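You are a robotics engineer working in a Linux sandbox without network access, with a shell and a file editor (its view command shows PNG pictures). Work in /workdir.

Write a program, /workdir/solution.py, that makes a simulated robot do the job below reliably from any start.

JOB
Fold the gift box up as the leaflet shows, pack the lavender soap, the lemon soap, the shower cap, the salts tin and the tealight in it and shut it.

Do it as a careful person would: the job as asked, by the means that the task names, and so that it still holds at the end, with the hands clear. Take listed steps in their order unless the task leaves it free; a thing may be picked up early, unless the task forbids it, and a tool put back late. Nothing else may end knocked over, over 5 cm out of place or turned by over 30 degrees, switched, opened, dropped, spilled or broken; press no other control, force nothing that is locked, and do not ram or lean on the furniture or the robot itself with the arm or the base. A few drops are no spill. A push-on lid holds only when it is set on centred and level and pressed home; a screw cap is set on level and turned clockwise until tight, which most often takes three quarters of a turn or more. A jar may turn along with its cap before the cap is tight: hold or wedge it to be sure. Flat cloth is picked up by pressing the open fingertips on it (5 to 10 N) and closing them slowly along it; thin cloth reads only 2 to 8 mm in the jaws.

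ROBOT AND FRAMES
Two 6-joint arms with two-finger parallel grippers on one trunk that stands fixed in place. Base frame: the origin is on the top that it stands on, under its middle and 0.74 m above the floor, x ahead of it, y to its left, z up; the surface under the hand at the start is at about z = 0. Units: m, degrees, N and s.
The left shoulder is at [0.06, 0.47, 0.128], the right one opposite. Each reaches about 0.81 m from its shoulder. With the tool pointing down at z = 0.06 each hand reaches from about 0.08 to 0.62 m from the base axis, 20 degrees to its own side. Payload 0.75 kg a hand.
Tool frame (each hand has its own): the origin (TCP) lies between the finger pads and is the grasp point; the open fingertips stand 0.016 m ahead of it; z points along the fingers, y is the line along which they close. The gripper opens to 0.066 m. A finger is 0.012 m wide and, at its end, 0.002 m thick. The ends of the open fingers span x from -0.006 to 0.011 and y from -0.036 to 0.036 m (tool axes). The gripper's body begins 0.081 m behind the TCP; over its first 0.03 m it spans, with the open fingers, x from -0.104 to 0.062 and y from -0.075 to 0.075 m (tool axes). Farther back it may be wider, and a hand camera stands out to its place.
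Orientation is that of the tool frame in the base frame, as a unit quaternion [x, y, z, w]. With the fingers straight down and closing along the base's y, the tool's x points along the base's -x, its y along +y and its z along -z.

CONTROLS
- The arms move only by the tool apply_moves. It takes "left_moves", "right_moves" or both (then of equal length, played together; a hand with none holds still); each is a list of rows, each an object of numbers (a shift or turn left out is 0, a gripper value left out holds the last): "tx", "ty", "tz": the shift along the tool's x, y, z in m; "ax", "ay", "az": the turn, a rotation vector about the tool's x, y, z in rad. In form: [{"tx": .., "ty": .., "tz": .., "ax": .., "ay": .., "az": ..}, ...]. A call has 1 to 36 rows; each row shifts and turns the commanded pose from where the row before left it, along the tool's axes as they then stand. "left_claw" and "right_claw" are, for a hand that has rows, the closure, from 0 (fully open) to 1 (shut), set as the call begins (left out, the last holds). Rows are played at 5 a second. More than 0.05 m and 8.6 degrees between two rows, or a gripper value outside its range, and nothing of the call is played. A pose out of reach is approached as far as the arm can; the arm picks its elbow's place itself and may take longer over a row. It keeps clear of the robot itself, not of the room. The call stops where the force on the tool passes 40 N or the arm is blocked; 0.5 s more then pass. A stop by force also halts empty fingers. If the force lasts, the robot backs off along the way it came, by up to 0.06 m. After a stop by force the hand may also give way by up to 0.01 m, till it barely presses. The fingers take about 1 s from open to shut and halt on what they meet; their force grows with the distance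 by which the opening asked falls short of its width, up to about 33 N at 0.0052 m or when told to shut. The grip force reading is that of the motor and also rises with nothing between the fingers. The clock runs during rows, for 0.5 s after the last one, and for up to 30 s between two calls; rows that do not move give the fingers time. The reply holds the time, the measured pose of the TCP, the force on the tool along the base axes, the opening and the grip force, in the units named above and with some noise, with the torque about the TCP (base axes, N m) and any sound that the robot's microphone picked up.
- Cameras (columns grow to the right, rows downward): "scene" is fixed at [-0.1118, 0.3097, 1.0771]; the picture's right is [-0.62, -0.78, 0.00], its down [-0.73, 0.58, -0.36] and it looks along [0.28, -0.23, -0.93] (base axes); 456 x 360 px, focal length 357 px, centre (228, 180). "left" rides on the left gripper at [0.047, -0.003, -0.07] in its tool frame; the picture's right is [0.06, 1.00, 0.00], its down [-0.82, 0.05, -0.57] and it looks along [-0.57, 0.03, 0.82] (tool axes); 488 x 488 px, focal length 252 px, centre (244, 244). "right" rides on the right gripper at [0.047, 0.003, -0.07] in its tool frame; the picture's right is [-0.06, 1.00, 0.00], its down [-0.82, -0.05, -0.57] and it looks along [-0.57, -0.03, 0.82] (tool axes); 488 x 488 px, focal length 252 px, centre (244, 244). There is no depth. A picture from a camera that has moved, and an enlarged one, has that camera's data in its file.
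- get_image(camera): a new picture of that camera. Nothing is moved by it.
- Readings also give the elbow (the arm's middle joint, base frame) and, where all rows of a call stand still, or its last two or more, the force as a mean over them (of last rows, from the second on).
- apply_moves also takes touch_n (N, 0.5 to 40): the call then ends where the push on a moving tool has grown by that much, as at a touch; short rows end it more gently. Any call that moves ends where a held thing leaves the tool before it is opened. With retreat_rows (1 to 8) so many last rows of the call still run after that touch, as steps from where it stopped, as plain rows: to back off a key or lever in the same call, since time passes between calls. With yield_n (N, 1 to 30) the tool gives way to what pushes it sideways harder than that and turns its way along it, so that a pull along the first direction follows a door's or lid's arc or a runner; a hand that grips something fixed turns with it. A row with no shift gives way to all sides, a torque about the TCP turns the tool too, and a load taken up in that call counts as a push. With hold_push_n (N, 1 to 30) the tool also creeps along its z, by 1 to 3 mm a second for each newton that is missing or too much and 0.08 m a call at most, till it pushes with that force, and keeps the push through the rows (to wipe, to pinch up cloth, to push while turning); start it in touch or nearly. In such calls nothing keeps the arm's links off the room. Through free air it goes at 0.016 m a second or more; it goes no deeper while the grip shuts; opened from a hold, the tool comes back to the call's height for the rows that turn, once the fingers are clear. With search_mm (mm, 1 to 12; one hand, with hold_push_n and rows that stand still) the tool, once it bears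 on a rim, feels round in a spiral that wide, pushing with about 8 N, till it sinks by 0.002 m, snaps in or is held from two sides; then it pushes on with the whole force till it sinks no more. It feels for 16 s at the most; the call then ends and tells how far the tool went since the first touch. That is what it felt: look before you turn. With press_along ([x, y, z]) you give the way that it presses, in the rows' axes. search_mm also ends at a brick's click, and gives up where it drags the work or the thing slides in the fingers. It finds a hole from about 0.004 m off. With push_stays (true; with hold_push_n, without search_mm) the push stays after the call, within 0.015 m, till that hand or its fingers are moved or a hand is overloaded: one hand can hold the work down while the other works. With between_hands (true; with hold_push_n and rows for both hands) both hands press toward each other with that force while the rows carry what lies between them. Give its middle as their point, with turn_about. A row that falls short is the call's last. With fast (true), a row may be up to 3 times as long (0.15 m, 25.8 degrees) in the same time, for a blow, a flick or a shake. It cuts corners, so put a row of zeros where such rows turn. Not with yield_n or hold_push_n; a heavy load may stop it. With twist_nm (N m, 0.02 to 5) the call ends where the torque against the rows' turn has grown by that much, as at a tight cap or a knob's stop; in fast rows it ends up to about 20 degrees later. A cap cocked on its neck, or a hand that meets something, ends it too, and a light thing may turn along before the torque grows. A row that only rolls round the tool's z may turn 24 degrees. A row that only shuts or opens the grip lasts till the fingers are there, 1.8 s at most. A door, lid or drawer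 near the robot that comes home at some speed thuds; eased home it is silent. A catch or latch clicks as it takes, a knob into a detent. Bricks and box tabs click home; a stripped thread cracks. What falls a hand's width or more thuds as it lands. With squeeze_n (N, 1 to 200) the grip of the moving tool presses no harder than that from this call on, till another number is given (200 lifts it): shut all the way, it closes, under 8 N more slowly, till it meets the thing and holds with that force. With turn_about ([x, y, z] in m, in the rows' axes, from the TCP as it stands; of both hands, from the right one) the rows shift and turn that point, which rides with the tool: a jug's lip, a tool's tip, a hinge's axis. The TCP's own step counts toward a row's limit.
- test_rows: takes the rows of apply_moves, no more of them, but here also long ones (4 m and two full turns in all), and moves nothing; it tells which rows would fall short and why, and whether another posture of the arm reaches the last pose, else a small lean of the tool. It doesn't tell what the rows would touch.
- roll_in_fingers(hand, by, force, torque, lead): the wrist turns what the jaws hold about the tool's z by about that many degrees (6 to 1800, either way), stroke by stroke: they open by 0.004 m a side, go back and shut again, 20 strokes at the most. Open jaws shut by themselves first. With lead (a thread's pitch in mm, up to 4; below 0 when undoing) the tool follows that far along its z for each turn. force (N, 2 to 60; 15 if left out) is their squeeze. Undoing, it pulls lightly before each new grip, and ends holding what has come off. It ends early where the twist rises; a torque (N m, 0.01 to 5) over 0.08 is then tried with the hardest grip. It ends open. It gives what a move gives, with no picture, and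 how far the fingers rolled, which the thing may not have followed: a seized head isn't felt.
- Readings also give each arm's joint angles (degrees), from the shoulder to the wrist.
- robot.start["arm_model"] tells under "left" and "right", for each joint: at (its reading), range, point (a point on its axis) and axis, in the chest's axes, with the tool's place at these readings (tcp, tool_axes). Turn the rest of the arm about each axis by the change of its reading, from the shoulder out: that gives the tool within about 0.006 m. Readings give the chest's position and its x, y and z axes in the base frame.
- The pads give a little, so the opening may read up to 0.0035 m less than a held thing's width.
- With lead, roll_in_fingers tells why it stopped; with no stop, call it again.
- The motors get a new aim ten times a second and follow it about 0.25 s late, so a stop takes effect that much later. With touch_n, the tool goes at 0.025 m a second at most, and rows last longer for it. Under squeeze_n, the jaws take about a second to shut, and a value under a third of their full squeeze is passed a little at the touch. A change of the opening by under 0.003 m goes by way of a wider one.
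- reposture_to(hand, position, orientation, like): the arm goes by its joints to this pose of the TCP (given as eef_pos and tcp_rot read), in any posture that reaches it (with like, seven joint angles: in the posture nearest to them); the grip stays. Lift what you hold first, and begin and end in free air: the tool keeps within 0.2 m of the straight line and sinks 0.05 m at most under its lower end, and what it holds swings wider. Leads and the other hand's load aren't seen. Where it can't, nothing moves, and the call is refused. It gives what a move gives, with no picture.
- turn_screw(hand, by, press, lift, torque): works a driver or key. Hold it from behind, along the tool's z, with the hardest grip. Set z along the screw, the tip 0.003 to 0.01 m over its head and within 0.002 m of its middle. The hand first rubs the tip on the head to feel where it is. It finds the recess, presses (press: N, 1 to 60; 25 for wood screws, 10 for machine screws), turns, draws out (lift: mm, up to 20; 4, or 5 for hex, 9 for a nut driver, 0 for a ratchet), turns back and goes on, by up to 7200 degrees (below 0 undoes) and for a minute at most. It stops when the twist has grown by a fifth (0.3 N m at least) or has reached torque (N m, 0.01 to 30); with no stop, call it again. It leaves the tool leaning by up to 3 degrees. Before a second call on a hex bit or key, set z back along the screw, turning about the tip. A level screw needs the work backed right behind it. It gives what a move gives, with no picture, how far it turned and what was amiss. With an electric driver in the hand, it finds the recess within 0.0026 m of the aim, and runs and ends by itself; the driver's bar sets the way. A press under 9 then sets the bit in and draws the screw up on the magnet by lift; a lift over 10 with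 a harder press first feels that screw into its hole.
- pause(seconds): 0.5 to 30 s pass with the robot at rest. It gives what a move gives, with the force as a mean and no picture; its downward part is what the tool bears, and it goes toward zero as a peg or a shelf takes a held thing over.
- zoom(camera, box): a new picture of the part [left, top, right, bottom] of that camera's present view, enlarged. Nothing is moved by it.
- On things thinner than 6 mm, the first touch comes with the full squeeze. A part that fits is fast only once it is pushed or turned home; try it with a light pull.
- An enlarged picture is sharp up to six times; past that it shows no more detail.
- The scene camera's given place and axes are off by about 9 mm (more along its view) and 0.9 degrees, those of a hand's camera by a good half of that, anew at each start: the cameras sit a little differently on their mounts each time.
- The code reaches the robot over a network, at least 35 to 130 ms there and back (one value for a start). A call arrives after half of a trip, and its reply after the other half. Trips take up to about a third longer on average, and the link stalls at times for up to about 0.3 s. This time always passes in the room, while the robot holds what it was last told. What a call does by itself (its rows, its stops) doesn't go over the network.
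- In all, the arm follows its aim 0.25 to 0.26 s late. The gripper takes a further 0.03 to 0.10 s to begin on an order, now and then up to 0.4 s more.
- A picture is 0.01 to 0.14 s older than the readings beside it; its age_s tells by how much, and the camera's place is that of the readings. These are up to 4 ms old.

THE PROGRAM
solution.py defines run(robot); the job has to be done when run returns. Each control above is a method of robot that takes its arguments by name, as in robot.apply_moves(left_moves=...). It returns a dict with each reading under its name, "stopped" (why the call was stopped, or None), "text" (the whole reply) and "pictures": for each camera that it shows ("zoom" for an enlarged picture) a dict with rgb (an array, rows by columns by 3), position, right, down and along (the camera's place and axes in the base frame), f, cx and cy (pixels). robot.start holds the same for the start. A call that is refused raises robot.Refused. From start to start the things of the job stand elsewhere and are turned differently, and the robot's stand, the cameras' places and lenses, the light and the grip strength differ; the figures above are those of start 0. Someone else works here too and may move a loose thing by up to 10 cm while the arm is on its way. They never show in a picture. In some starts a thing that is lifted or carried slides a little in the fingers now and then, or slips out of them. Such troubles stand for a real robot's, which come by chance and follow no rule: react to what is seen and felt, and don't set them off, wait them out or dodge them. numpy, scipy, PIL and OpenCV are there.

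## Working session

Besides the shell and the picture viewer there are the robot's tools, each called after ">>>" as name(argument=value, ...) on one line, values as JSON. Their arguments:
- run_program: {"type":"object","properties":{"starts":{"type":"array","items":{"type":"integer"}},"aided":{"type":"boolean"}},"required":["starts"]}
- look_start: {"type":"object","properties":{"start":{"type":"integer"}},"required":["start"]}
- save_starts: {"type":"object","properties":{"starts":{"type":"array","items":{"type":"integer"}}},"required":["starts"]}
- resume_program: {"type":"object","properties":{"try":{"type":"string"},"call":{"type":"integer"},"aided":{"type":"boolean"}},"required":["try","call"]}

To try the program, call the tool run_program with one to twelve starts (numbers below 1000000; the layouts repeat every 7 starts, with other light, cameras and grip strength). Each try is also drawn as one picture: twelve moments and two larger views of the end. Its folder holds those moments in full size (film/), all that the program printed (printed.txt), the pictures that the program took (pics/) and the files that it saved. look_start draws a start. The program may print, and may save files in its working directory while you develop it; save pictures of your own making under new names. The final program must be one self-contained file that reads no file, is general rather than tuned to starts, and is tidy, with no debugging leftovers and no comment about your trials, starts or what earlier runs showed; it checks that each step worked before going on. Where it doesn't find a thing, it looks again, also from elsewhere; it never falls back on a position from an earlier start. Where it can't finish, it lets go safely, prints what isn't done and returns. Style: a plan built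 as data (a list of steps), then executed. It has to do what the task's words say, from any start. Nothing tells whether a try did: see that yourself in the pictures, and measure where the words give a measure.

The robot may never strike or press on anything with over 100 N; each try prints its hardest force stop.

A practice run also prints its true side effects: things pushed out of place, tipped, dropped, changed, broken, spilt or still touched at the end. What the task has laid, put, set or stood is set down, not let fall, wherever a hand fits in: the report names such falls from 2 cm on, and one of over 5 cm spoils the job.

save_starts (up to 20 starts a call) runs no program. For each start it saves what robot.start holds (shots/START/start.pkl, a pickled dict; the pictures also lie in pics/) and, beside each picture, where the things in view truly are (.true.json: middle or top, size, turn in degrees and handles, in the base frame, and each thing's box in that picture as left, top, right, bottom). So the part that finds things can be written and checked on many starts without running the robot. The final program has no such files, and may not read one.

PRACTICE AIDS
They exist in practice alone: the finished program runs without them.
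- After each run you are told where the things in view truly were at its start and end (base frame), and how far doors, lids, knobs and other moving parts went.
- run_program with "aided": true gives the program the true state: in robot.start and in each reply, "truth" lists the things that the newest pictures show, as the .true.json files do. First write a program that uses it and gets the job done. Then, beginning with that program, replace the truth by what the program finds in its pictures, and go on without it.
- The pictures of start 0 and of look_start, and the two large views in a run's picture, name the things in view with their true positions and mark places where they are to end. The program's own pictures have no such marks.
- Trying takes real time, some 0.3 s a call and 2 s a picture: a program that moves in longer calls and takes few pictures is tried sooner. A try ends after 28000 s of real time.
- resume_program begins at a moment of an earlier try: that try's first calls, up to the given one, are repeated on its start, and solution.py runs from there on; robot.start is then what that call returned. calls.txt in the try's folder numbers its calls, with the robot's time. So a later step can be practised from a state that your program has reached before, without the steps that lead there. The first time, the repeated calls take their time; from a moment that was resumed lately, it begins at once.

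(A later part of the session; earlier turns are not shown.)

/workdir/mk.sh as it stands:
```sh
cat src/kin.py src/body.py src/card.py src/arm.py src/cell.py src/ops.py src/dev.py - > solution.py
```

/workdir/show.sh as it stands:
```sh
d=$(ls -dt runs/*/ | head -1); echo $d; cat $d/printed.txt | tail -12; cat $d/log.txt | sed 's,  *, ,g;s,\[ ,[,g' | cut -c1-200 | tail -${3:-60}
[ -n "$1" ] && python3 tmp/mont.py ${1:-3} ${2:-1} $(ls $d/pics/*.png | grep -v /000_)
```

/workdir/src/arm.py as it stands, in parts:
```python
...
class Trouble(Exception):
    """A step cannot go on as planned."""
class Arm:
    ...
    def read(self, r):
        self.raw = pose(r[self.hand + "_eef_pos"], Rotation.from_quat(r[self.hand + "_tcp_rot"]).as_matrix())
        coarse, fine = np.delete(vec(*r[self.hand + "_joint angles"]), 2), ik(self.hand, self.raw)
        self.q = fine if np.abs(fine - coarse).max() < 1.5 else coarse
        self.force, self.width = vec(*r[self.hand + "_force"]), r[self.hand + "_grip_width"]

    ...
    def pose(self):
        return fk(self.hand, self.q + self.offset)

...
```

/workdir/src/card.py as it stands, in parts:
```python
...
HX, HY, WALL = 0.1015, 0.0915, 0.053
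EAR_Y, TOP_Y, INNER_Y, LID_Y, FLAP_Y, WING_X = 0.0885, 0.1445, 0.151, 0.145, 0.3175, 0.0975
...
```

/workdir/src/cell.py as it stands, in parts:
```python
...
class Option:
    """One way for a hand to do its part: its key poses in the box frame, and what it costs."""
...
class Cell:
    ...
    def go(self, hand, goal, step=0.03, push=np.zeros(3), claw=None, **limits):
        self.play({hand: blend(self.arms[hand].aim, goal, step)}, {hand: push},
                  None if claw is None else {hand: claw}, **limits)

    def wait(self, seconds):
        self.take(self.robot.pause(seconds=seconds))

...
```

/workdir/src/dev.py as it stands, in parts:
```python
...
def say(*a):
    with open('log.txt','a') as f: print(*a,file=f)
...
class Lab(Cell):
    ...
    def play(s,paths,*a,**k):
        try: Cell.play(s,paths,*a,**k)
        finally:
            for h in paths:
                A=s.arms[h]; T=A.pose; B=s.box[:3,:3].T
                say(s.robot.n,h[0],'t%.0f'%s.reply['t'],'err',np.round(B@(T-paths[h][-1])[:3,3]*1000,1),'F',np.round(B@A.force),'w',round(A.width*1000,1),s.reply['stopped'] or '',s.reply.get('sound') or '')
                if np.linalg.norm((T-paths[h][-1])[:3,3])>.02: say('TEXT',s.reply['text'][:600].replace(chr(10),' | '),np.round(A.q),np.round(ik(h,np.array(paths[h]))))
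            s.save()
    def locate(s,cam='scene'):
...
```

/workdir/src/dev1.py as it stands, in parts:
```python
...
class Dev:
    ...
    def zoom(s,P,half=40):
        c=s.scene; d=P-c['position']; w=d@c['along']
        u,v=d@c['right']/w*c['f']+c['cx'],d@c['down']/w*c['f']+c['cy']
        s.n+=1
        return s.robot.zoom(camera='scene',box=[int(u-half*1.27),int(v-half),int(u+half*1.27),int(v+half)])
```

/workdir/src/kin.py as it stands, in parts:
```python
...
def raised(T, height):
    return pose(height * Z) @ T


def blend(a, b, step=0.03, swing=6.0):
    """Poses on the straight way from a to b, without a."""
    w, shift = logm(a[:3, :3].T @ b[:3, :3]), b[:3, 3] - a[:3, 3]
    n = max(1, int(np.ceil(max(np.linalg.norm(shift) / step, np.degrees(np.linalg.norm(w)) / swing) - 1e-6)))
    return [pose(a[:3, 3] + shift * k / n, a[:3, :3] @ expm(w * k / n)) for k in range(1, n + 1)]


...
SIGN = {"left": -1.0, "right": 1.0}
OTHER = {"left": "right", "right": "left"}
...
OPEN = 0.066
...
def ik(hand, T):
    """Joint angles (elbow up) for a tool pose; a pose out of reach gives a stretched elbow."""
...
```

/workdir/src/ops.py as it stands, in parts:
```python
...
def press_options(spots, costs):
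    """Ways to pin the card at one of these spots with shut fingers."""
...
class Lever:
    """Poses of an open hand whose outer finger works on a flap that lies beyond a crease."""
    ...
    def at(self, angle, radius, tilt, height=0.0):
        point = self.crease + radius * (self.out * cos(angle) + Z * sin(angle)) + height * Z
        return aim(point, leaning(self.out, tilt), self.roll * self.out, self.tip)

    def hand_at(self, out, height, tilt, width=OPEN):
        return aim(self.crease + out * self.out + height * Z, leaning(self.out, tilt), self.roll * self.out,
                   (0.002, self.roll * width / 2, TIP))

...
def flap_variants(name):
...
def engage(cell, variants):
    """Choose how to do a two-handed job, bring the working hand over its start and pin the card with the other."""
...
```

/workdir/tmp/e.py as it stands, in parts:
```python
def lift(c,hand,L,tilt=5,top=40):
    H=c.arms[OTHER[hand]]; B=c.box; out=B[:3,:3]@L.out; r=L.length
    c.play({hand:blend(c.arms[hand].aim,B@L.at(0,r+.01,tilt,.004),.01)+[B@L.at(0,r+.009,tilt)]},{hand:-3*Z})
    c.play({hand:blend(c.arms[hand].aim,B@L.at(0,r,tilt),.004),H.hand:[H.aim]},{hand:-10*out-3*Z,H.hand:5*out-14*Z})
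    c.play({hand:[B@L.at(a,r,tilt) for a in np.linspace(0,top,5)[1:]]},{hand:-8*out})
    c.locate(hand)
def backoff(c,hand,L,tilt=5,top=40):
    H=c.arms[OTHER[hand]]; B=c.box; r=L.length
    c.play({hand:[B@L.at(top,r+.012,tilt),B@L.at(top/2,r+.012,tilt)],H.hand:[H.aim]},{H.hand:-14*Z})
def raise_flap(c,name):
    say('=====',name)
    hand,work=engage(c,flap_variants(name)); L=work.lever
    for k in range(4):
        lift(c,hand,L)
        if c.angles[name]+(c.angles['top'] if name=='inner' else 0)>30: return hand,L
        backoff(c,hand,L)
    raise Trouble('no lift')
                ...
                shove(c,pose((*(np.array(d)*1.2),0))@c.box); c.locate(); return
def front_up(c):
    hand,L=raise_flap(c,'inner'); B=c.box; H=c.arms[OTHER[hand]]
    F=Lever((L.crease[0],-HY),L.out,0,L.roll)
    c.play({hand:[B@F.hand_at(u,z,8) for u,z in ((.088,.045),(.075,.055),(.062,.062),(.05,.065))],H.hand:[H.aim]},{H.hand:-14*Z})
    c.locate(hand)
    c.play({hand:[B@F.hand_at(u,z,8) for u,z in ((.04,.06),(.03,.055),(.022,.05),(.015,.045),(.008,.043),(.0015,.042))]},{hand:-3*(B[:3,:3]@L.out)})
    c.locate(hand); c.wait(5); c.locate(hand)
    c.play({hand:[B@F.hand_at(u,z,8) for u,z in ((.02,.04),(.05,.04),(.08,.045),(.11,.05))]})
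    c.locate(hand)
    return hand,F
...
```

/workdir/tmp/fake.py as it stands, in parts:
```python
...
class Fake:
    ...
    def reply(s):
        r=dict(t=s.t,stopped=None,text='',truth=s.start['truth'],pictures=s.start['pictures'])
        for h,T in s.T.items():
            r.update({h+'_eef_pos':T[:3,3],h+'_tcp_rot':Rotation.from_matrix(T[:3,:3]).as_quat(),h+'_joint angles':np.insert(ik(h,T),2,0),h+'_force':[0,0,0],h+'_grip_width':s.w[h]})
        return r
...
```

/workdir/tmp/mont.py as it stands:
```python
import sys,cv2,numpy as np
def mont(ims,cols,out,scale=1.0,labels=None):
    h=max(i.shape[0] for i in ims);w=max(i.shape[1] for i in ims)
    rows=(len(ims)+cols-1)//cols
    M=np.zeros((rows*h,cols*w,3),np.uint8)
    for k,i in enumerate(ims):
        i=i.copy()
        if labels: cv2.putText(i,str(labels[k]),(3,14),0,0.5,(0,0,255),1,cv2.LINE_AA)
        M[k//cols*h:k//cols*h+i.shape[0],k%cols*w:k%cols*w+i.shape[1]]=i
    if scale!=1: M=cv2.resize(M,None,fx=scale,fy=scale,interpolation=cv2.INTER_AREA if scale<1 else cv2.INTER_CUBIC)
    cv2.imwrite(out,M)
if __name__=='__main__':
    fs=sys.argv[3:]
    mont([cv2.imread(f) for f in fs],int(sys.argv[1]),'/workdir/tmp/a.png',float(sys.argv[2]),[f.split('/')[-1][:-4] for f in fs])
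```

```bash
cd /workdir; sh show.sh 3 0.7 90
```

```text
runs/029_start4/
  File "solution.py", line 728, in run
    reach(c,flap_variants('inner')); front_up(c)
                                     ~~~~~~~~^^^
  File "solution.py", line 720, in front_up
    c.play({hand:[B@F.hand_at(u,z,8) for u,z in ((.04,.06),(.03,.055),(.022,.05),(.015,.045),(.008,.043),(.0015,.042))]},{hand:-3*(B[:3,:3]@L.out)})
    ~~~~~~^^^^^^^^^^^^^^^^^^^^^^^^^^^^^^^^^^^^^^^^^^^^^^^^^^^^^^^^^^^^^^^^^^^^^^^^^^^^^^^^^^^^^^^^^^^^^^^^^^^^^^^^^^^^^^^^^^^^^^^^^^^^^^^^^^^^^^^^^^
  File "solution.py", line 634, in play
    try: Cell.play(s,paths,*a,**k)
         ~~~~~~~~~^^^^^^^^^^^^^^^^
  File "solution.py", line 400, in play
    raise Trouble(self.reply["stopped"])
<run_path>.Trouble: stopped in row 6 (right hand): the force on the tool passed its limit at 50 N (the readings are from after the stop) (hand on the other arm); the commanded pose is now the measured one
shove (np.float64(0.0), np.float64(0.020000000000000018))
92 l t203 err [0.5 0.7 -3.1] F [-0. -0. -2.] w 0.2 
93 l t210 err [-1.8 -2.2 -0.1] F [0. -1. 1.] w 0.2 
94 r t213 err [-0.2 1.7 1.1] F [2. 1. 2.] w 25.0 
95 r t216 err [2.2 -0.4 0.9] F [1. 0. 1.] w 0.1 
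96 r t217 err [-0.9 -2.9 -0.2] F [-2. -3. 18.] w 0.1 
97 r t219 err [0.3 -1. -0.4] F [0. -3. 6.] w 0.1 
98 r t220 err [-0.2 -0.2 -0.7] F [2. 2. -1.] w 0.1 
 * 99 scene [0.266 -0.145] -6.9 0 {'side-': 74.6}
===== ear -1 1
engage left 2.02 [-0.1041 0.1365 0.053 ] [-0. -0.0789 0.0174] [0. 0.5592 -0.829 ]
100 l t226 err [1.9 0.2 -0.4] F [-0. 2. 0.] w 29.8 
101 r t230 err [3.5 -1.6 -0.7] F [2. 1. -0.] w 0.1 
102 r t232 err [-1.9 -4.8 -0.5] F [-3. -9. 23.] w 0.1 
103 l t233 err [0.9 1.4 -1.2] F [0. -1. 1.] w 29.8 
104 l t235 err [2.5 -0.3 1.3] F [2. -2. -0.] w 2.2 
105 l t238 err [1.3 0.8 1. ] F [1. 0. 2.] w 1.8 
 * 106 left [0.266 -0.144] -6.9 0 {'back ear-': 80.0, 'side-': 89.9}
107 l t241 err [5.3 2.5 0.9] F [2. -2. 4.] w 2.0 
 * 108 left [0.266 -0.144] -6.9 0 {'back ear-': 161.1}
110 l t254 err [1.6 1.3 1. ] F [1. -2. -2.] w 1.8 
111 l t256 err [1. 0.1 4.8] F [-1. 3. -2.] w 25.0 
 * 112 left [0.266 -0.144] -6.9 0 {'back ear-': 91.7, 'side-': 81.7}
===== inner
engage right 0.72 [-0.02 -0.183 0.0188] [-0.022 0.0049 0.0188] [-0. -0.309 -0.9511]
113 r t257 err [-0.3 0.8 -1.4] F [-0. 1. -2.] w 0.1 
114 r t260 err [-2.6 -0.5 0.1] F [1. -0. -2.] w 65.9 
115 l t262 err [4.1 -0.7 2.6] F [2. -3. 1.] w 0.0 
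116 l t263 err [-0.1 5.2 1.7] F [-1. 5. 26.] w 0.0 
117 r t265 err [-1.1 -2.5 0.6] F [-3. -4. 22.] w 65.9 
118 r t267 err [1. -2.9 0.4] F [-5. -24. 12.] w 66.0 
118 l t267 err [0.7 1.7 1.9] F [2. 6. 22.] w 0.0 
119 r t268 err [0.5 -5.4 -0.7] F [-3. -21. 6.] w 66.0 
 * 120 right [0.266 -0.149] -6.9 0 {'inner': 21.6, 'top': 14.6, 'front': -0.1}
121 r t270 err [-0.7 -0.4 -1.5] F [-2. -3. -1.] w 65.9 
121 l t270 err [0.7 1.7 1.9] F [1. 0. 23.] w 0.0 
 * 122 right [0.266 -0.149] -6.9 0 {'top': -1.6, 'inner': 16.7}
123 r t272 err [6.7 -17.2 11.3] F [1. 2. 0.] w 60.3 stopped in row 6 (right hand): the force on the tool passed its limit at 50 N (the readings are from after the stop) (hand on the other arm); the co
TEXT t: 272.5 | left_eef_pos: [0.2526, -0.128, 0.0171] | left_tcp_rot: [0.065, 0.987, -0.145, -0.016] | left_force: [1.0, -1.0, 7.3] | left_ft_torque: [0.12, 0.03, -0.03] | left_grip_width: 0.0 | left
 [50. -9. 131. 6. 51. 54.]
 [51. -7. 130. 6. 50. 55.]
 [52. -5. 129. 5. 49. 55.]
 [52. -4. 128. 5. 49. 56.]
 [53. -3. 127. 5. 49. 57.]]
```

```bash
cd /workdir
python3 - <<'EOF'
s=open('src/dev.py').read()
s=s.replace("say('TEXT',s.reply['text'][:600].replace(chr(10),' | '),np.round(A.q),np.round(ik(h,np.array(paths[h]))))","say('TEXT',[l for l in s.reply['text'].split(chr(10)) if 'reach' in l],np.round(A.q))")
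s=s.replace("s.reply.get('sound') or '')","[l for l in s.reply['text'].split(chr(10)) if 'click' in l or 'sound' in l or 'hear' in l] or '')")
open('src/dev.py','w').write(s)
s=open('tmp/x1.py').read()
s=s[:s.index('def front_up')]
s=s.replace("""def raise_flap(c,name):
    say('=====',name)
    hand,work=engage(c,flap_variants(name))""","""def raise_flap(c,name,variants=None):
    say('=====',name)
    hand,work=engage(c,variants or flap_variants(name))""")
s+='''
def front_variants():
    out=[]
    for x in (0,-.022,.022):
        works=[]
        for roll in (1,-1):
            L=Lever((x,-INNER_Y),-Y,.0515,roll); F=Lever((x,-HY),-Y,0,roll)
            works.append(Option([L.at(0,.0635,5),F.hand_at(.05,.045,8),F.hand_at(0,.042,8),F.hand_at(.13,.045,25,.035),F.hand_at(0,.025,0,.02)],OPEN,lever=L))
        holds=press_options([(x,y) for y in (.03,.06,.08,.11)],[0,0,0,.3])
        out+=[(h,works,holds) for h in SIGN]
    return out
def front_up(c):
    hand,L=raise_flap(c,'inner',front_variants()); B=c.box; H=c.arms[OTHER[hand]]
    F=Lever((L.crease[0],-HY),L.out,0,L.roll)
    c.play({hand:[B@F.hand_at(u,z,8) for u,z in ((.09,.029),(.08,.03),(.07,.035),(.06,.042),(.05,.047))],H.hand:[H.aim]},{H.hand:-14*Z})
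    c.locate(hand)
    c.play({hand:[B@F.hand_at(u,z,8) for u,z in ((.04,.048),(.03,.047),(.022,.045),(.015,.043),(.008,.042),(.0015,.042))]},{hand:-3*(B[:3,:3]@L.out)})
    c.locate(hand); c.wait(5); c.locate(hand)
    c.play({hand:[B@F.hand_at(u,z,8) for u,z in ((.02,.04),(.05,.04),(.08,.05))]})
    c.locate(hand)
    return hand,F
'''
open('tmp/x1.py','w').write(s)
EOF
cat tmp/x1.py - > tmp/e.py <<'EOF'
def run(robot):
    c=Lab(robot,('029_start4',112))
    front_up(c)
EOF
sh mk.sh < tmp/e.py
```

```text
(no output)
```

>>> resume_program(try="029_start4", call=112, aided=true)

```text
start 4: the program crashed; ended at 270 s after 9 calls; force stops 1, the hardest at 45 N; side effects: welcome inner is still touched; welcome back is still touched; picture: runs/030_start4/film.png
truly, at the start (base frame, m): gift box middle [0.229, -0.203, 0.002], turned -8.0 degrees; lavender soap middle [0.191, 0.353, 0.01], turned 120.0 degrees; gift box inside top [0.229, -0.201, 0.003], turned -8.0 degrees; lemon soap middle [0.132, 0.243, 0.01], turned -162.0 degrees; shower cap middle [0.236, 0.468, 0.009], turned -178.0 degrees; salts tin middle [0.221, 0.24, 0.01], turned 62.0 degrees; tealight middle [0.394, 0.271, 0.009], turned 116.0 degrees; gift box right front ear middle [0.339, -0.337, 0.002], turned to -0.0 degrees (shut 90.0, open 0.0); gift box inner wall middle [0.204, -0.379, 0.002], turned to -0.0 degrees (shut 90.0, open 0.0); gift box wall top middle [0.208, -0.35, 0.002], turned to -0.0 degrees (shut 90.0, open 0.0); gift box front wall middle [0.212, -0.32, 0.002], turned to -0.0 degrees (shut 90.0, open 0.0); gift box right side middle [0.355, -0.221, 0.002], turned to 0.0 degrees (shut 90.0, open 0.0); gift box left front ear middle [0.085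, -0.301, 0.002], turned to -0.0 degrees (shut 90.0, open 0.0); gift box right back ear middle [0.372, -0.105, 0.002], turned to 0.0 degrees (shut 90.0, open 0.0)
truly, at the end (base frame, m): gift box middle [0.269, -0.144, 0.003], turned -7.0 degrees; lavender soap middle [0.191, 0.353, 0.01], turned 120.0 degrees; gift box inside top [0.269, -0.142, 0.004], turned -7.0 degrees; lemon soap middle [0.132, 0.243, 0.01], turned -162.0 degrees; shower cap middle [0.236, 0.468, 0.009], turned -178.0 degrees; salts tin middle [0.219, 0.246, 0.01], turned 65.0 degrees; tealight middle [0.394, 0.271, 0.009], turned 116.0 degrees; gift box back wall middle [0.285, -0.026, 0.002], turned to 0.7 degrees (shut 90.0, open 0.0); gift box inner wall middle [0.247, -0.316, 0.023], turned to 18.8 degrees (shut 90.0, open 0.0); gift box wall top middle [0.25, -0.29, 0.009], turned to 7.0 degrees (shut 90.0, open 0.0); gift box front wall middle [0.254, -0.261, 0.006], turned to 4.4 degrees (shut 90.0, open 0.0); gift box left back ear middle [0.205, -0.046, 0.032], turned to 91.0 degrees (shut 90.0, open 0.0); gift box right back ear middle [0.356, -0.067, 0.032], turned to 91.9 degrees (shut 90.0, open 0.0); gift box right front ear middle [0.333, -0.239, 0.034], turned to 93.4 degrees (shut 90.0, open 0.0); gift box left front ear middle [0.182, -0.22, 0.034], turned to 91.4 degrees (shut 90.0, open 0.0); gift box lid middle [0.299, 0.086, 0.002], turned to 0.0 degrees (shut 90.0, open 0.0)
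truly, parts that move: gift box right front ear turns from 90 (shut) to 0 (open) degrees: -0 at the start, -0 to 93.4 on the way, 93.4 at the end; gift box inner wall turns from 90 (shut) to 0 (open) degrees: -0 at the start, -0 to 19.6 on the way, 18.8 at the end; gift box wall top turns from 90 (shut) to 0 (open) degrees: -0 at the start, -0 to 16.2 on the way, 7 at the end; gift box front wall turns from 90 (shut) to 0 (open) degrees: -0 at the start, -0.1 to 4.4 on the way, 4.4 at the end; gift box right side turns from 90 (shut) to 0 (open) degrees: 0 at the start, 0 to 82.2 on the way, 82.1 at the end; gift box left front ear turns from 90 (shut) to 0 (open) degrees: -0 at the start, -0 to 91.4 on the way, 91.4 at the end; gift box right back ear turns from 90 (shut) to 0 (open) degrees: 0 at the start, 0 to 91.9 on the way, 91.9 at the end; gift box left back ear turns from 90 (shut) to 0 (open) degrees: -0.7 at the start, -1.3 to 162.8 on the way, 91 at the end
Traceback (most recent call last):
  File "solution.py", line 738, in run
    front_up(c)
    ~~~~~~~~^^^
  File "solution.py", line 729, in front_up
    c.play({hand:[B@F.hand_at(u,z,8) for u,z in ((.09,.029),(.08,.03),(.07,.035),(.06,.042),(.05,.047))],H.hand:[H.aim]},{H.hand:-14*Z})
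    ~~~~~~^^^^^^^^^^^^^^^^^^^^^^^^^^^^^^^^^^^^^^^^^^^^^^^^^^^^^^^^^^^^^^^^^^^^^^^^^^^^^^^^^^^^^^^^^^^^^^^^^^^^^^^^^^^^^^^^^^^^^^^^^^^^^^
  File "solution.py", line 634, in play
    try: Cell.play(s,paths,*a,**k)
         ~~~~~~~~~^^^^^^^^^^^^^^^^
  File "solution.py", line 400, in play
    raise Trouble(self.reply["stopped"])
<run_path>.Trouble: stopped in row 5 (right hand): the force on the tool passed its limit at 45 N (the readings are from after the stop); the commanded pose is now the measured one
```

```bash
cd /workdir; sh show.sh 3 0.7 90
```

```text
runs/030_start4/
  File "solution.py", line 738, in run
    front_up(c)
    ~~~~~~~~^^^
  File "solution.py", line 729, in front_up
    c.play({hand:[B@F.hand_at(u,z,8) for u,z in ((.09,.029),(.08,.03),(.07,.035),(.06,.042),(.05,.047))],H.hand:[H.aim]},{H.hand:-14*Z})
    ~~~~~~^^^^^^^^^^^^^^^^^^^^^^^^^^^^^^^^^^^^^^^^^^^^^^^^^^^^^^^^^^^^^^^^^^^^^^^^^^^^^^^^^^^^^^^^^^^^^^^^^^^^^^^^^^^^^^^^^^^^^^^^^^^^^^
  File "solution.py", line 634, in play
    try: Cell.play(s,paths,*a,**k)
         ~~~~~~~~~^^^^^^^^^^^^^^^^
  File "solution.py", line 400, in play
    raise Trouble(self.reply["stopped"])
<run_path>.Trouble: stopped in row 5 (right hand): the force on the tool passed its limit at 45 N (the readings are from after the stop); the commanded pose is now the measured one
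===== inner
engage right 0.7 [0.002 -0.183 0.0188] [0. 0.11 0.019] [0. 0. -1.]
113 r t257 err [-0.3 1.2 -0.8] F [-1. 1. -2.] w 0.2 
114 r t260 err [-1. 0.8 1. ] F [1. 0. -2.] w 66.3 
115 l t262 err [2.3 -0.9 0.1] F [1. -1. 1.] w 0.2 
116 l t263 err [-0.9 4.3 2.1] F [-1. 2. 25.] w 0.2 
117 r t265 err [-1.9 -2.7 0.4] F [-2. -5. 18.] w 66.3 
118 r t266 err [0. -3.2 0.4] F [-8. -22. 12.] w 66.4 
118 l t266 err [-0.1 2. 2.2] F [-0. 9. 22.] w 0.2 
119 r t268 err [-0. -5.9 -1. ] F [-4. -20. 5.] w 66.4 
 * 120 right [0.266 -0.149] -7.4 0 {'inner': 19.6, 'top': 16.2, 'front': -0.1, 'back ear-': 91.0, 'lid': 0.1}
121 r t270 err [2. -45. -20.9] F [3. 1. -0.] w 66.3 stopped in row 5 (right hand): the force on the tool passed its limit at 45 N (the readings are from after the stop); the commanded pose is now the 
TEXT [] [39. -10. 139. 4. 48. 41.]
121 l t270 err [3.5 7.2 2.1] F [-1. 1. 5.] w 0.2 stopped in row 5 (right hand): the force on the tool passed its limit at 45 N (the readings are from after the stop); the commanded pose is now the mea
```

```bash
cd /workdir; python3 - <<'EOF'
s=open('tmp/x1.py').read()
s=s[:s.index('def front_up')]
s=s.replace("""def lift(c,hand,L,tilt=5,top=40):""","""def lift(c,hand,L,tilt=5,top=40,dwell=0):""").replace("for a in np.linspace(0,top,5)[1:]]},{hand:-8*out})","for a in list(np.linspace(0,top,5)[1:])+[top]*dwell]},{hand:-8*out})")
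s+='''
def scuff(c,name,variants):
    say('=====',name)
    hand,work=engage(c,variants); L=work.lever
    for k in range(4):
        lift(c,hand,L,dwell=5); backoff(c,hand,L); c.locate(hand)
        if c.angles[name]+(c.angles['top'] if name=='inner' else 0)>5: return hand,L
    raise Trouble('no lift')
def front_up(c):
    hand,L=scuff(c,'inner',front_variants()); B=c.box; H=c.arms[OTHER[hand]]; out=B[:3,:3]@L.out
    F=Lever((L.crease[0],-HY),L.out,0,L.roll)
    c.play({hand:[B@F.hand_at(u,z,5) for u,z in ((.122,.008),(.119,.002),(.114,.001),(.11,.001))],H.hand:[H.aim]},{hand:-3*out,H.hand:-14*Z})
    c.play({hand:[B@F.hand_at(u,z,5) for u,z in ((.106,.014),(.097,.032),(.089,.044),(.081,.053),(.065,.06))]},{hand:-3*out})
    c.locate(hand)
    c.play({hand:[B@F.hand_at(u,z,8) for u,z in ((.05,.058),(.035,.052),(.022,.046),(.015,.043),(.008,.042),(.0015,.042))]},{hand:-3*out})
    c.locate(hand); c.wait(5); c.locate(hand)
    c.play({hand:[B@F.hand_at(u,z,8) for u,z in ((.02,.04),(.05,.04),(.08,.05))]})
    c.locate(hand)
    return hand,F
'''
open('tmp/x1.py','w').write(s)
EOF
cat tmp/x1.py - > tmp/e.py <<'EOF'
def run(robot):
    c=Lab(robot,('029_start4',112))
    front_up(c)
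EOF
sh mk.sh < tmp/e.py
```

```text
(no output)
```

>>> resume_program(try="029_start4", call=112, aided=true)

```text
start 4: the program ran to its end; ended at 285 s after 19 calls; force stops 0; side effects: welcome inner is still touched; welcome back is still touched; picture: runs/031_start4/film.png
truly, at the start (base frame, m): gift box middle [0.229, -0.203, 0.002], turned -8.0 degrees; lavender soap middle [0.191, 0.353, 0.01], turned 120.0 degrees; gift box inside top [0.229, -0.201, 0.003], turned -8.0 degrees; lemon soap middle [0.132, 0.243, 0.01], turned -162.0 degrees; shower cap middle [0.236, 0.468, 0.009], turned -178.0 degrees; salts tin middle [0.221, 0.24, 0.01], turned 62.0 degrees; tealight middle [0.394, 0.271, 0.009], turned 116.0 degrees; gift box right front ear middle [0.339, -0.337, 0.002], turned to -0.0 degrees (shut 90.0, open 0.0); gift box inner wall middle [0.204, -0.379, 0.002], turned to -0.0 degrees (shut 90.0, open 0.0); gift box wall top middle [0.208, -0.35, 0.002], turned to -0.0 degrees (shut 90.0, open 0.0); gift box front wall middle [0.212, -0.32, 0.002], turned to -0.0 degrees (shut 90.0, open 0.0); gift box right side middle [0.355, -0.221, 0.002], turned to 0.0 degrees (shut 90.0, open 0.0); gift box left front ear middle [0.085, -0.301, 0.002], turned to -0.0 degrees (shut 90.0, open 0.0); gift box right back ear middle [0.372, -0.105, 0.002], turned to 0.0 degrees (shut 90.0, open 0.0)
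truly, at the end (base frame, m): gift box middle [0.266, -0.148, 0.002], turned -7.0 degrees; lavender soap middle [0.191, 0.353, 0.01], turned 120.0 degrees; gift box inside top [0.266, -0.146, 0.003], turned -7.0 degrees; lemon soap middle [0.132, 0.243, 0.01], turned -162.0 degrees; shower cap middle [0.236, 0.468, 0.009], turned -178.0 degrees; salts tin middle [0.219, 0.246, 0.01], turned 65.0 degrees; tealight middle [0.394, 0.271, 0.009], turned 116.0 degrees; gift box back wall middle [0.281, -0.031, 0.001], turned to 0.0 degrees (shut 90.0, open 0.0); gift box inner wall middle [0.246, -0.31, 0.029], turned to 6.3 degrees (shut 90.0, open 0.0); gift box wall top middle [0.248, -0.294, 0.004], turned to 50.5 degrees (shut 90.0, open 0.0); gift box front wall middle [0.251, -0.265, 0.002], turned to -0.1 degrees (shut 90.0, open 0.0); gift box left back ear middle [0.201, -0.052, 0.032], turned to 91.0 degrees (shut 90.0, open 0.0); gift box right back ear middle [0.352, -0.071, 0.032], turned to 91.9 degrees (shut 90.0, open 0.0); gift box right front ear middle [0.331, -0.243, 0.032], turned to 93.4 degrees (shut 90.0, open 0.0); gift box left front ear middle [0.18, -0.225, 0.032], turned to 91.4 degrees (shut 90.0, open 0.0); gift box lid middle [0.295, 0.081, 0.002], turned to 0.0 degrees (shut 90.0, open 0.0)
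truly, parts that move: gift box right front ear turns from 90 (shut) to 0 (open) degrees: -0 at the start, -0 to 93.4 on the way, 93.4 at the end; gift box inner wall turns from 90 (shut) to 0 (open) degrees: -0 at the start, -0 to 22.7 on the way, 6.3 at the end; gift box wall top turns from 90 (shut) to 0 (open) degrees: -0 at the start, -0 to 59 on the way, 50.5 at the end; gift box front wall turns from 90 (shut) to 0 (open) degrees: -0 at the start, -0.2 to 10.9 on the way, -0.1 at the end; gift box right side turns from 90 (shut) to 0 (open) degrees: 0 at the start, 0 to 82.1 on the way, 82.1 at the end; gift box left front ear turns from 90 (shut) to 0 (open) degrees: -0 at the start, -0 to 91.4 on the way, 91.4 at the end; gift box right back ear turns from 90 (shut) to 0 (open) degrees: 0 at the start, 0 to 91.9 on the way, 91.9 at the end; gift box left back ear turns from 90 (shut) to 0 (open) degrees: 91 at the start, 91 to 91 on the way, 91 at the end
```

```bash
cd /workdir; sh show.sh 3 0.7 90
```

```text
runs/031_start4/
===== inner
engage right 0.7 [0.002 -0.183 0.0188] [0. 0.11 0.019] [0. 0. -1.]
113 r t258 err [-0.6 0.5 -1.5] F [1. 1. -2.] w 0.0 
114 r t260 err [-1.7 0.6 1.1] F [-1. 1. -1.] w 65.8 
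115 l t262 err [1.5 -0. -3.1] F [3. -4. 1.] w 0.0 
116 l t263 err [-0.7 3.8 2.2] F [-3. 4. 21.] w 0.0 
117 r t265 err [-1.3 -2.8 0.2] F [-4. -5. 24.] w 65.8 
118 r t267 err [0.5 -3.2 0.5] F [-8. -25. 19.] w 65.9 
118 l t267 err [-0.2 1.3 1.9] F [0. 5. 22.] w 0.0 
119 r t270 err [0.3 -4.5 0.2] F [-2. -18. 10.] w 65.9 
 * 120 right [0.266 -0.148] -6.9 0 {'inner': 20.0, 'top': 17.5, 'front': -0.1, 'back ear-': 91.0}
121 r t271 err [-0.1 0.5 0. ] F [-1. 1. 1.] w 65.8 
121 l t271 err [0.5 1.8 2.1] F [1. -1. 22.] w 0.0 
 * 122 right [0.266 -0.148] -6.9 0 {'inner': 6.3, 'top': 4.8}
123 r t273 err [0.6 1.2 1. ] F [-1. -5. 1.] w 65.8 
123 l t273 err [0.4 1.9 2.1] F [5. -4. 20.] w 0.0 
124 r t275 err [0.4 1.4 -0.9] F [-2. -5. 1.] w 65.8 
 * 125 right [0.266 -0.148] -6.9 0 {'inner': 22.7, 'top': 47.3, 'front': 10.9}
126 r t278 err [-1.2 2.1 0.3] F [-1. -3. -0.] w 65.8 
 * 127 right [0.266 -0.148] -6.9 0 {'front': 0.3, 'inner': 7.4, 'top': 59.0}
 * 129 right [0.266 -0.148] -6.9 0 {}
130 r t285 err [-0. 0.9 -1.7] F [3. 3. -1.] w 65.7 
 * 131 right [0.266 -0.148] -6.9 0 {'inner': 6.3, 'top': 50.5, 'front': -0.1}
```

```bash
cd /workdir; python3 - <<'EOF'
s=open('tmp/x1.py').read()
s=s[:s.index('def front_up')]
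s+='''
def front_up(c):
    hand,L=scuff(c,'inner',front_variants()); B=c.box; H=c.arms[OTHER[hand]]; out=B[:3,:3]@L.out
    F=Lever((L.crease[0],-HY),L.out,0,L.roll); T=Lever((L.crease[0],-TOP_Y),L.out,.058,L.roll)
    c.play({hand:[B@F.hand_at(u,z,5) for u,z in ((.122,.008),(.119,.002),(.114,.001),(.11,.001))],H.hand:[H.aim]},{hand:-3*out,H.hand:-14*Z})
    c.play({hand:[B@T.at(a,np.interp(a,[10,50,90],[.057,.054,.044]),5) for a in (15,30,45,60,75,90)]},{hand:-2*out})
    c.locate(hand)
    c.play({hand:[B@T.at(a,.044,5) for a in (100,110,120)]})
    c.locate(hand); c.wait(3); c.locate(hand)
    c.play({hand:[B@T.at(a,.044,5) for a in (105,90,75,60)]})
    c.locate(hand)
    F.length=.058
    lift(c,hand,F)
    return hand,F
'''
open('tmp/x1.py','w').write(s)
EOF
cat tmp/x1.py - > tmp/e.py <<'EOF'
def run(robot):
    c=Lab(robot,('029_start4',112))
    front_up(c)
EOF
sh mk.sh < tmp/e.py
```

```text
(no output)
```

>>> resume_program(try="029_start4", call=112, aided=true)

```text
start 4: the program ran to its end; ended at 289 s after 23 calls; force stops 0; side effects: welcome roll is still touched; welcome inner is still touched; welcome back is still touched; picture: runs/032_start4/film.png
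truly, at the start (base frame, m): gift box middle [0.229, -0.203, 0.002], turned -8.0 degrees; lavender soap middle [0.191, 0.353, 0.01], turned 120.0 degrees; gift box inside top [0.229, -0.201, 0.003], turned -8.0 degrees; lemon soap middle [0.132, 0.243, 0.01], turned -162.0 degrees; shower cap middle [0.236, 0.468, 0.009], turned -178.0 degrees; salts tin middle [0.221, 0.24, 0.01], turned 62.0 degrees; tealight middle [0.394, 0.271, 0.009], turned 116.0 degrees; gift box right front ear middle [0.339, -0.337, 0.002], turned to -0.0 degrees (shut 90.0, open 0.0); gift box inner wall middle [0.204, -0.379, 0.002], turned to -0.0 degrees (shut 90.0, open 0.0); gift box wall top middle [0.208, -0.35, 0.002], turned to -0.0 degrees (shut 90.0, open 0.0); gift box front wall middle [0.212, -0.32, 0.002], turned to -0.0 degrees (shut 90.0, open 0.0); gift box right side middle [0.355, -0.221, 0.002], turned to 0.0 degrees (shut 90.0, open 0.0); gift box left front ear middle [0.085, -0.301, 0.002], turned to -0.0 degrees (shut 90.0, open 0.0); gift box right back ear middle [0.372, -0.105, 0.002], turned to 0.0 degrees (shut 90.0, open 0.0)
truly, at the end (base frame, m): gift box middle [0.266, -0.148, 0.002], turned -7.0 degrees; lavender soap middle [0.191, 0.353, 0.01], turned 120.0 degrees; gift box inside top [0.266, -0.147, 0.003], turned -7.0 degrees; lemon soap middle [0.132, 0.243, 0.01], turned -162.0 degrees; shower cap middle [0.236, 0.468, 0.009], turned -178.0 degrees; salts tin middle [0.219, 0.246, 0.01], turned 65.0 degrees; tealight middle [0.394, 0.271, 0.009], turned 116.0 degrees; gift box back wall middle [0.281, -0.031, 0.002], turned to 0.0 degrees (shut 90.0, open 0.0); gift box inner wall middle [0.251, -0.275, 0.065], turned to 61.0 degrees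 (shut 90.0, open 0.0); gift box front wall middle [0.253, -0.26, 0.018], turned to 39.2 degrees (shut 90.0, open 0.0); gift box left back ear middle [0.201, -0.052, 0.032], turned to 91.0 degrees (shut 90.0, open 0.0); gift box right front ear middle [0.331, -0.243, 0.032], turned to 93.4 degrees (shut 90.0, open 0.0); gift box left front ear middle [0.18, -0.226, 0.032], turned to 91.4 degrees (shut 90.0, open 0.0); gift box right back ear middle [0.352, -0.071, 0.032], turned to 91.9 degrees (shut 90.0, open 0.0); gift box lid middle [0.294, 0.081, 0.002], turned to -0.0 degrees (shut 90.0, open 0.0); gift box right side middle [0.371, -0.161, 0.028], turned to 82.0 degrees (shut 90.0, open 0.0)
truly, parts that move: gift box right front ear turns from 90 (shut) to 0 (open) degrees: -0 at the start, -0 to 93.4 on the way, 93.4 at the end; gift box inner wall turns from 90 (shut) to 0 (open) degrees: -0 at the start, -0 to 107.5 on the way, 61 at the end; gift box wall top turns from 90 (shut) to 0 (open) degrees: -0 at the start, -0 to 22.7 on the way, 11.6 at the end; gift box front wall turns from 90 (shut) to 0 (open) degrees: -0 at the start, -0.2 to 39.2 on the way, 39.2 at the end; gift box right side turns from 90 (shut) to 0 (open) degrees: 0 at the start, 0 to 82.1 on the way, 82 at the end; gift box left front ear turns from 90 (shut) to 0 (open) degrees: -0 at the start, -0 to 91.4 on the way, 91.4 at the end; gift box right back ear turns from 90 (shut) to 0 (open) degrees: 0 at the start, 0 to 91.9 on the way, 91.9 at the end; gift box left back ear turns from 90 (shut) to 0 (open) degrees: 91 at the start, 91 to 91 on the way, 91 at the end
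```

```bash
cd /workdir; sh show.sh 3 0.7 26
```

```text
runs/032_start4/
113 r t258 err [-0.6 0.5 -1.5] F [1. 1. -2.] w 0.0 
114 r t260 err [-1.4 1. 1.4] F [-0. 0. -1.] w 65.8 
115 l t262 err [1.5 -0.6 -0.9] F [1. -0. 0.] w 0.0 
116 l t263 err [-0.9 3.6 2.2] F [-5. 7. 19.] w 0.0 
117 r t265 err [-1.6 -2.5 0.3] F [-3. -4. 22.] w 65.8 
118 r t267 err [0.4 -2.8 0.7] F [-7. -22. 13.] w 65.9 
118 l t267 err [-0.4 1.6 2. ] F [-1. 8. 23.] w 0.0 
119 r t270 err [0.4 -4. 0.4] F [-3. -19. 9.] w 65.9 
 * 120 right [0.266 -0.148] -6.9 0 {'inner': 23.5, 'top': 15.0, 'front': -0.1, 'back ear-': 91.0}
121 r t271 err [-0.2 0.6 0. ] F [1. 1. 1.] w 65.8 
121 l t271 err [-0.3 1.5 2. ] F [-4. 6. 22.] w 0.0 
 * 122 right [0.266 -0.148] -6.9 0 {'inner': 8.3, 'top': 2.4}
123 r t273 err [0.5 0.8 1. ] F [-1. -5. 0.] w 65.8 
123 l t273 err [-0.3 1.5 2. ] F [-2. 2. 21.] w 0.0 
124 r t275 err [1.3 -1.3 -1.1] F [-1. -7. 1.] w 65.8 
 * 125 right [0.266 -0.148] -6.9 0 {'inner': 68.0, 'front': 8.1, 'top': 22.7}
126 r t277 err [0.9 -3.6 -1.7] F [-0. -6. 2.] w 65.8 
 * 127 right [0.266 -0.148] -6.9 0 {'inner': 105.9, 'front': 5.7, 'top': 21.9}
 * 129 right [0.266 -0.148] -6.9 0 {'inner': 107.5, 'front': 6.8, 'top': 21.0}
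130 r t283 err [-0.8 0.3 -1.7] F [1. 1. -1.] w 65.8 
 * 131 right [0.266 -0.148] -6.9 0 {'inner': 60.3, 'top': 9.2, 'front': 1.1}
132 r t285 err [-2.1 -4.7 0. ] F [-4. -9. 16.] w 65.8 
133 r t287 err [-0.4 -2. 0.6] F [-5. -18. 12.] w 65.9 
133 l t287 err [-0.2 1.4 2. ] F [-3. 12. 17.] w 0.0 
134 r t288 err [-0.4 -1. 0.9] F [-2. -13. 5.] w 65.8 
 * 135 right [0.266 -0.148] -6.9 0 {'inner': 61.0, 'top': 11.6, 'front': 39.2}
```

```bash
cd /workdir
cat >> tmp/x1.py <<'EOF'
def front_roll(c,hand,F):
    B=c.box; H=c.arms[OTHER[hand]]; out=B[:3,:3]@F.out
    c.play({hand:[B@F.at(a,np.interp(a,[40,90],[.058,.046]),8,.0015) for a in (50,60,70,80,88)],H.hand:[H.aim]},{hand:-3*out,H.hand:-14*Z})
    c.locate(hand)
    c.play({hand:[B@F.hand_at(.0015,.047,t) for t in (15,22,29,35)]},{hand:-3*out})
    c.locate(hand)
    for w in (.055,.045,.035):
        c.play({hand:[B@F.hand_at(.0015,.047,35,w)]},{hand:-3*out},{hand:w})
    c.locate(hand)
    c.play({hand:[B@F.hand_at(.0015,z,t,.035) for t,z in ((28,.046),(21,.045),(14,.043),(7,.04),(0,.036),(0,.03))]},{hand:-2*out})
    c.locate(hand)
    for w,z in ((.025,.026),(.016,.022)):
        c.play({hand:[B@F.hand_at(.0015,z,0,w)]},{hand:-1*out},{hand:w})
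        c.locate(hand)
    c.play({hand:[B@F.hand_at(.0015,.02,0,.0095)]*4},None,{hand:0})
    say(c.reply['text'])
    c.locate(hand)
    c.play({hand:[c.arms[hand].aim]*3+blend(c.arms[hand].aim,raised(c.arms[hand].aim,.06))},None,{hand:.03})
    c.locate(hand)
EOF
cat tmp/x1.py - > tmp/e.py <<'EOF'
def run(robot):
    c=Lab(robot,('032_start4',135))
    F=Lever((0,-HY),-Y,.058,1); F.roll=1 if (c.box[:3,:3]@F.out)@c.arms['right'].pose[:3,1]>0 else -1
    F=Lever((0,-HY),-Y,.058,F.roll)
    front_roll(c,'right',F)
EOF
sh mk.sh < tmp/e.py
```

```text
(no output)
```

>>> resume_program(try="032_start4", call=135, aided=true)

```text
start 4: the program crashed; ended at 298 s after 9 calls; force stops 1, the hardest at 47 N; side effects: welcome inner is still touched; picture: runs/033_start4/film.png
truly, at the start (base frame, m): gift box middle [0.229, -0.203, 0.002], turned -8.0 degrees; lavender soap middle [0.191, 0.353, 0.01], turned 120.0 degrees; gift box inside top [0.229, -0.201, 0.003], turned -8.0 degrees; lemon soap middle [0.132, 0.243, 0.01], turned -162.0 degrees; shower cap middle [0.236, 0.468, 0.009], turned -178.0 degrees; salts tin middle [0.221, 0.24, 0.01], turned 62.0 degrees; tealight middle [0.394, 0.271, 0.009], turned 116.0 degrees; gift box right front ear middle [0.339, -0.337, 0.002], turned to -0.0 degrees (shut 90.0, open 0.0); gift box inner wall middle [0.204, -0.379, 0.002], turned to -0.0 degrees (shut 90.0, open 0.0); gift box wall top middle [0.208, -0.35, 0.002], turned to -0.0 degrees (shut 90.0, open 0.0); gift box front wall middle [0.212, -0.32, 0.002], turned to -0.0 degrees (shut 90.0, open 0.0); gift box right side middle [0.355, -0.221, 0.002], turned to 0.0 degrees (shut 90.0, open 0.0); gift box left front ear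 middle [0.085, -0.301, 0.002], turned to -0.0 degrees (shut 90.0, open 0.0); gift box right back ear middle [0.372, -0.105, 0.002], turned to 0.0 degrees (shut 90.0, open 0.0)
truly, at the end (base frame, m): gift box middle [0.267, -0.148, 0.002], turned -7.0 degrees; lavender soap middle [0.191, 0.353, 0.01], turned 120.0 degrees; gift box inside top [0.267, -0.146, 0.003], turned -7.0 degrees; lemon soap middle [0.132, 0.243, 0.01], turned -162.0 degrees; shower cap middle [0.236, 0.468, 0.009], turned -178.0 degrees; salts tin middle [0.219, 0.246, 0.01], turned 65.0 degrees; tealight middle [0.394, 0.271, 0.009], turned 116.0 degrees; gift box back wall middle [0.281, -0.031, 0.002], turned to 0.0 degrees (shut 90.0, open 0.0); gift box wall top middle [0.256, -0.236, 0.058], turned to 16.1 degrees (shut 90.0, open 0.0); gift box inner wall middle [0.259, -0.21, 0.056], turned to 84.3 degrees (shut 90.0, open 0.0); gift box front wall middle [0.256, -0.238, 0.028], turned to 91.7 degrees (shut 90.0, open 0.0); gift box left back ear middle [0.201, -0.052, 0.032], turned to 91.0 degrees (shut 90.0, open 0.0); gift box right back ear middle [0.353, -0.071, 0.032], turned to 91.9 degrees (shut 90.0, open 0.0); gift box right front ear middle [0.333, -0.239, 0.032], turned to 100.7 degrees (shut 90.0, open 0.0); gift box lid middle [0.294, 0.082, 0.002], turned to -0.0 degrees (shut 90.0, open 0.0); gift box right side middle [0.371, -0.161, 0.028], turned to 81.7 degrees (shut 90.0, open 0.0)
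truly, parts that move: gift box right front ear turns from 90 (shut) to 0 (open) degrees: -0 at the start, -0 to 100.7 on the way, 100.7 at the end; gift box inner wall turns from 90 (shut) to 0 (open) degrees: -0 at the start, -0 to 107.7 on the way, 84.3 at the end; gift box wall top turns from 90 (shut) to 0 (open) degrees: -0 at the start, -0 to 22.9 on the way, 16.1 at the end; gift box front wall turns from 90 (shut) to 0 (open) degrees: -0 at the start, -0.2 to 91.7 on the way, 91.7 at the end; gift box right side turns from 90 (shut) to 0 (open) degrees: 0 at the start, 0 to 82.1 on the way, 81.7 at the end; gift box left front ear turns from 90 (shut) to 0 (open) degrees: -0 at the start, -0 to 99.9 on the way, 99.9 at the end; gift box right back ear turns from 90 (shut) to 0 (open) degrees: 0 at the start, 0 to 91.9 on the way, 91.9 at the end; gift box left back ear turns from 90 (shut) to 0 (open) degrees: 91 at the start, 91 to 91 on the way, 91 at the end
Traceback (most recent call last):
  File "solution.py", line 771, in run
    front_roll(c,'right',F)
    ~~~~~~~~~~^^^^^^^^^^^^^
  File "solution.py", line 757, in front_roll
    c.play({hand:[B@F.hand_at(.0015,z,t,.035) for t,z in ((28,.046),(21,.045),(14,.043),(7,.04),(0,.036),(0,.03))]},{hand:-2*out})
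    ~~~~~~^^^^^^^^^^^^^^^^^^^^^^^^^^^^^^^^^^^^^^^^^^^^^^^^^^^^^^^^^^^^^^^^^^^^^^^^^^^^^^^^^^^^^^^^^^^^^^^^^^^^^^^^^^^^^^^^^^^^^^^^
  File "solution.py", line 634, in play
    try: Cell.play(s,paths,*a,**k)
         ~~~~~~~~~^^^^^^^^^^^^^^^^
  File "solution.py", line 400, in play
    raise Trouble(self.reply["stopped"])
<run_path>.Trouble: stopped in row 7 (right hand): the force on the tool passed its limit at 47 N (the readings are from after the stop); the commanded pose is now the measured one
```

```bash
cd /workdir; sh show.sh 4 0.7 56
```

```text
runs/033_start4/
  File "solution.py", line 771, in run
    front_roll(c,'right',F)
    ~~~~~~~~~~^^^^^^^^^^^^^
  File "solution.py", line 757, in front_roll
    c.play({hand:[B@F.hand_at(.0015,z,t,.035) for t,z in ((28,.046),(21,.045),(14,.043),(7,.04),(0,.036),(0,.03))]},{hand:-2*out})
    ~~~~~~^^^^^^^^^^^^^^^^^^^^^^^^^^^^^^^^^^^^^^^^^^^^^^^^^^^^^^^^^^^^^^^^^^^^^^^^^^^^^^^^^^^^^^^^^^^^^^^^^^^^^^^^^^^^^^^^^^^^^^^^
  File "solution.py", line 634, in play
    try: Cell.play(s,paths,*a,**k)
         ~~~~~~~~~^^^^^^^^^^^^^^^^
  File "solution.py", line 400, in play
    raise Trouble(self.reply["stopped"])
<run_path>.Trouble: stopped in row 7 (right hand): the force on the tool passed its limit at 47 N (the readings are from after the stop); the commanded pose is now the measured one
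136 r t290 err [0.9 1.8 -0.3] F [0. -4. 2.] w 66.0 
136 l t290 err [0.1 1.4 2.1] F [-1. 2. 19.] w 0.1 
 * 137 right [0.266 -0.148] -6.9 0 {'inner': 60.3, 'top': 9.4, 'front': 91.1, 'front ear+': 96.0, 'front ear-': 95.6}
138 r t292 err [1.4 -0.2 -1.8] F [2. -0. -0.] w 66.0 
 * 139 right [0.266 -0.148] -6.9 0 {'front': 89.2, 'front ear+': 98.1, 'front ear-': 97.7}
140 r t294 err [0.7 0.9 0.9] F [1. -1. 1.] w 55.6 
141 r t295 err [1. 0.7 1.1] F [-1. -0. -0.] w 45.7 
142 r t296 err [1.4 1.2 1.7] F [-0. -0. 1.] w 35.1 
 * 143 right [0.266 -0.148] -6.9 0 {'top': 10.2, 'inner': 66.6, 'front': 91.3}
144 r t298 err [2.1 0.7 24.7] F [0. 0. 5.] w 34.7 stopped in row 7 (right hand): the force on the tool passed its limit at 47 N (the readings are from after the stop); the commanded pose is now the me
TEXT [] [50. -2. 125. 2. 53. 53.]
```

View /workdir/tmp/a.png

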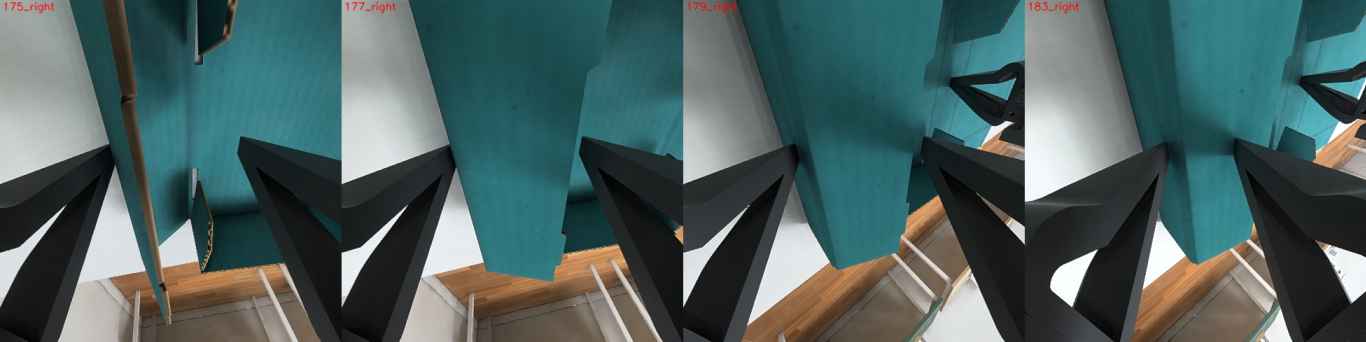

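```bash
cd /workdir; cat tmp/x1.py - > tmp/e.py <<'EOF'
def run(robot):
    c=Lab(robot,('033_start4',143)); hand='right'
    F=Lever((0,-HY),-Y,.058,1); F.roll=1 if (c.box[:3,:3]@F.out)@c.arms['right'].pose[:3,1]>0 else -1
    F=Lever((0,-HY),-Y,.058,F.roll); B=c.box; out=B[:3,:3]@F.out
    for t,z in ((25,.047),(15,.047),(7,.047),(0,.047),(0,.043),(0,.039),(0,.035)):
        c.go(hand,B@F.hand_at(.003,z,t,.035)); c.locate(hand)
        if c.arms[hand].force[2]>25: break
    c.robot.zoom(camera='left',box=[122,0,366,244]); c.locate('left')
EOF
sh mk.sh < tmp/e.py
```

```text
(no output)
```

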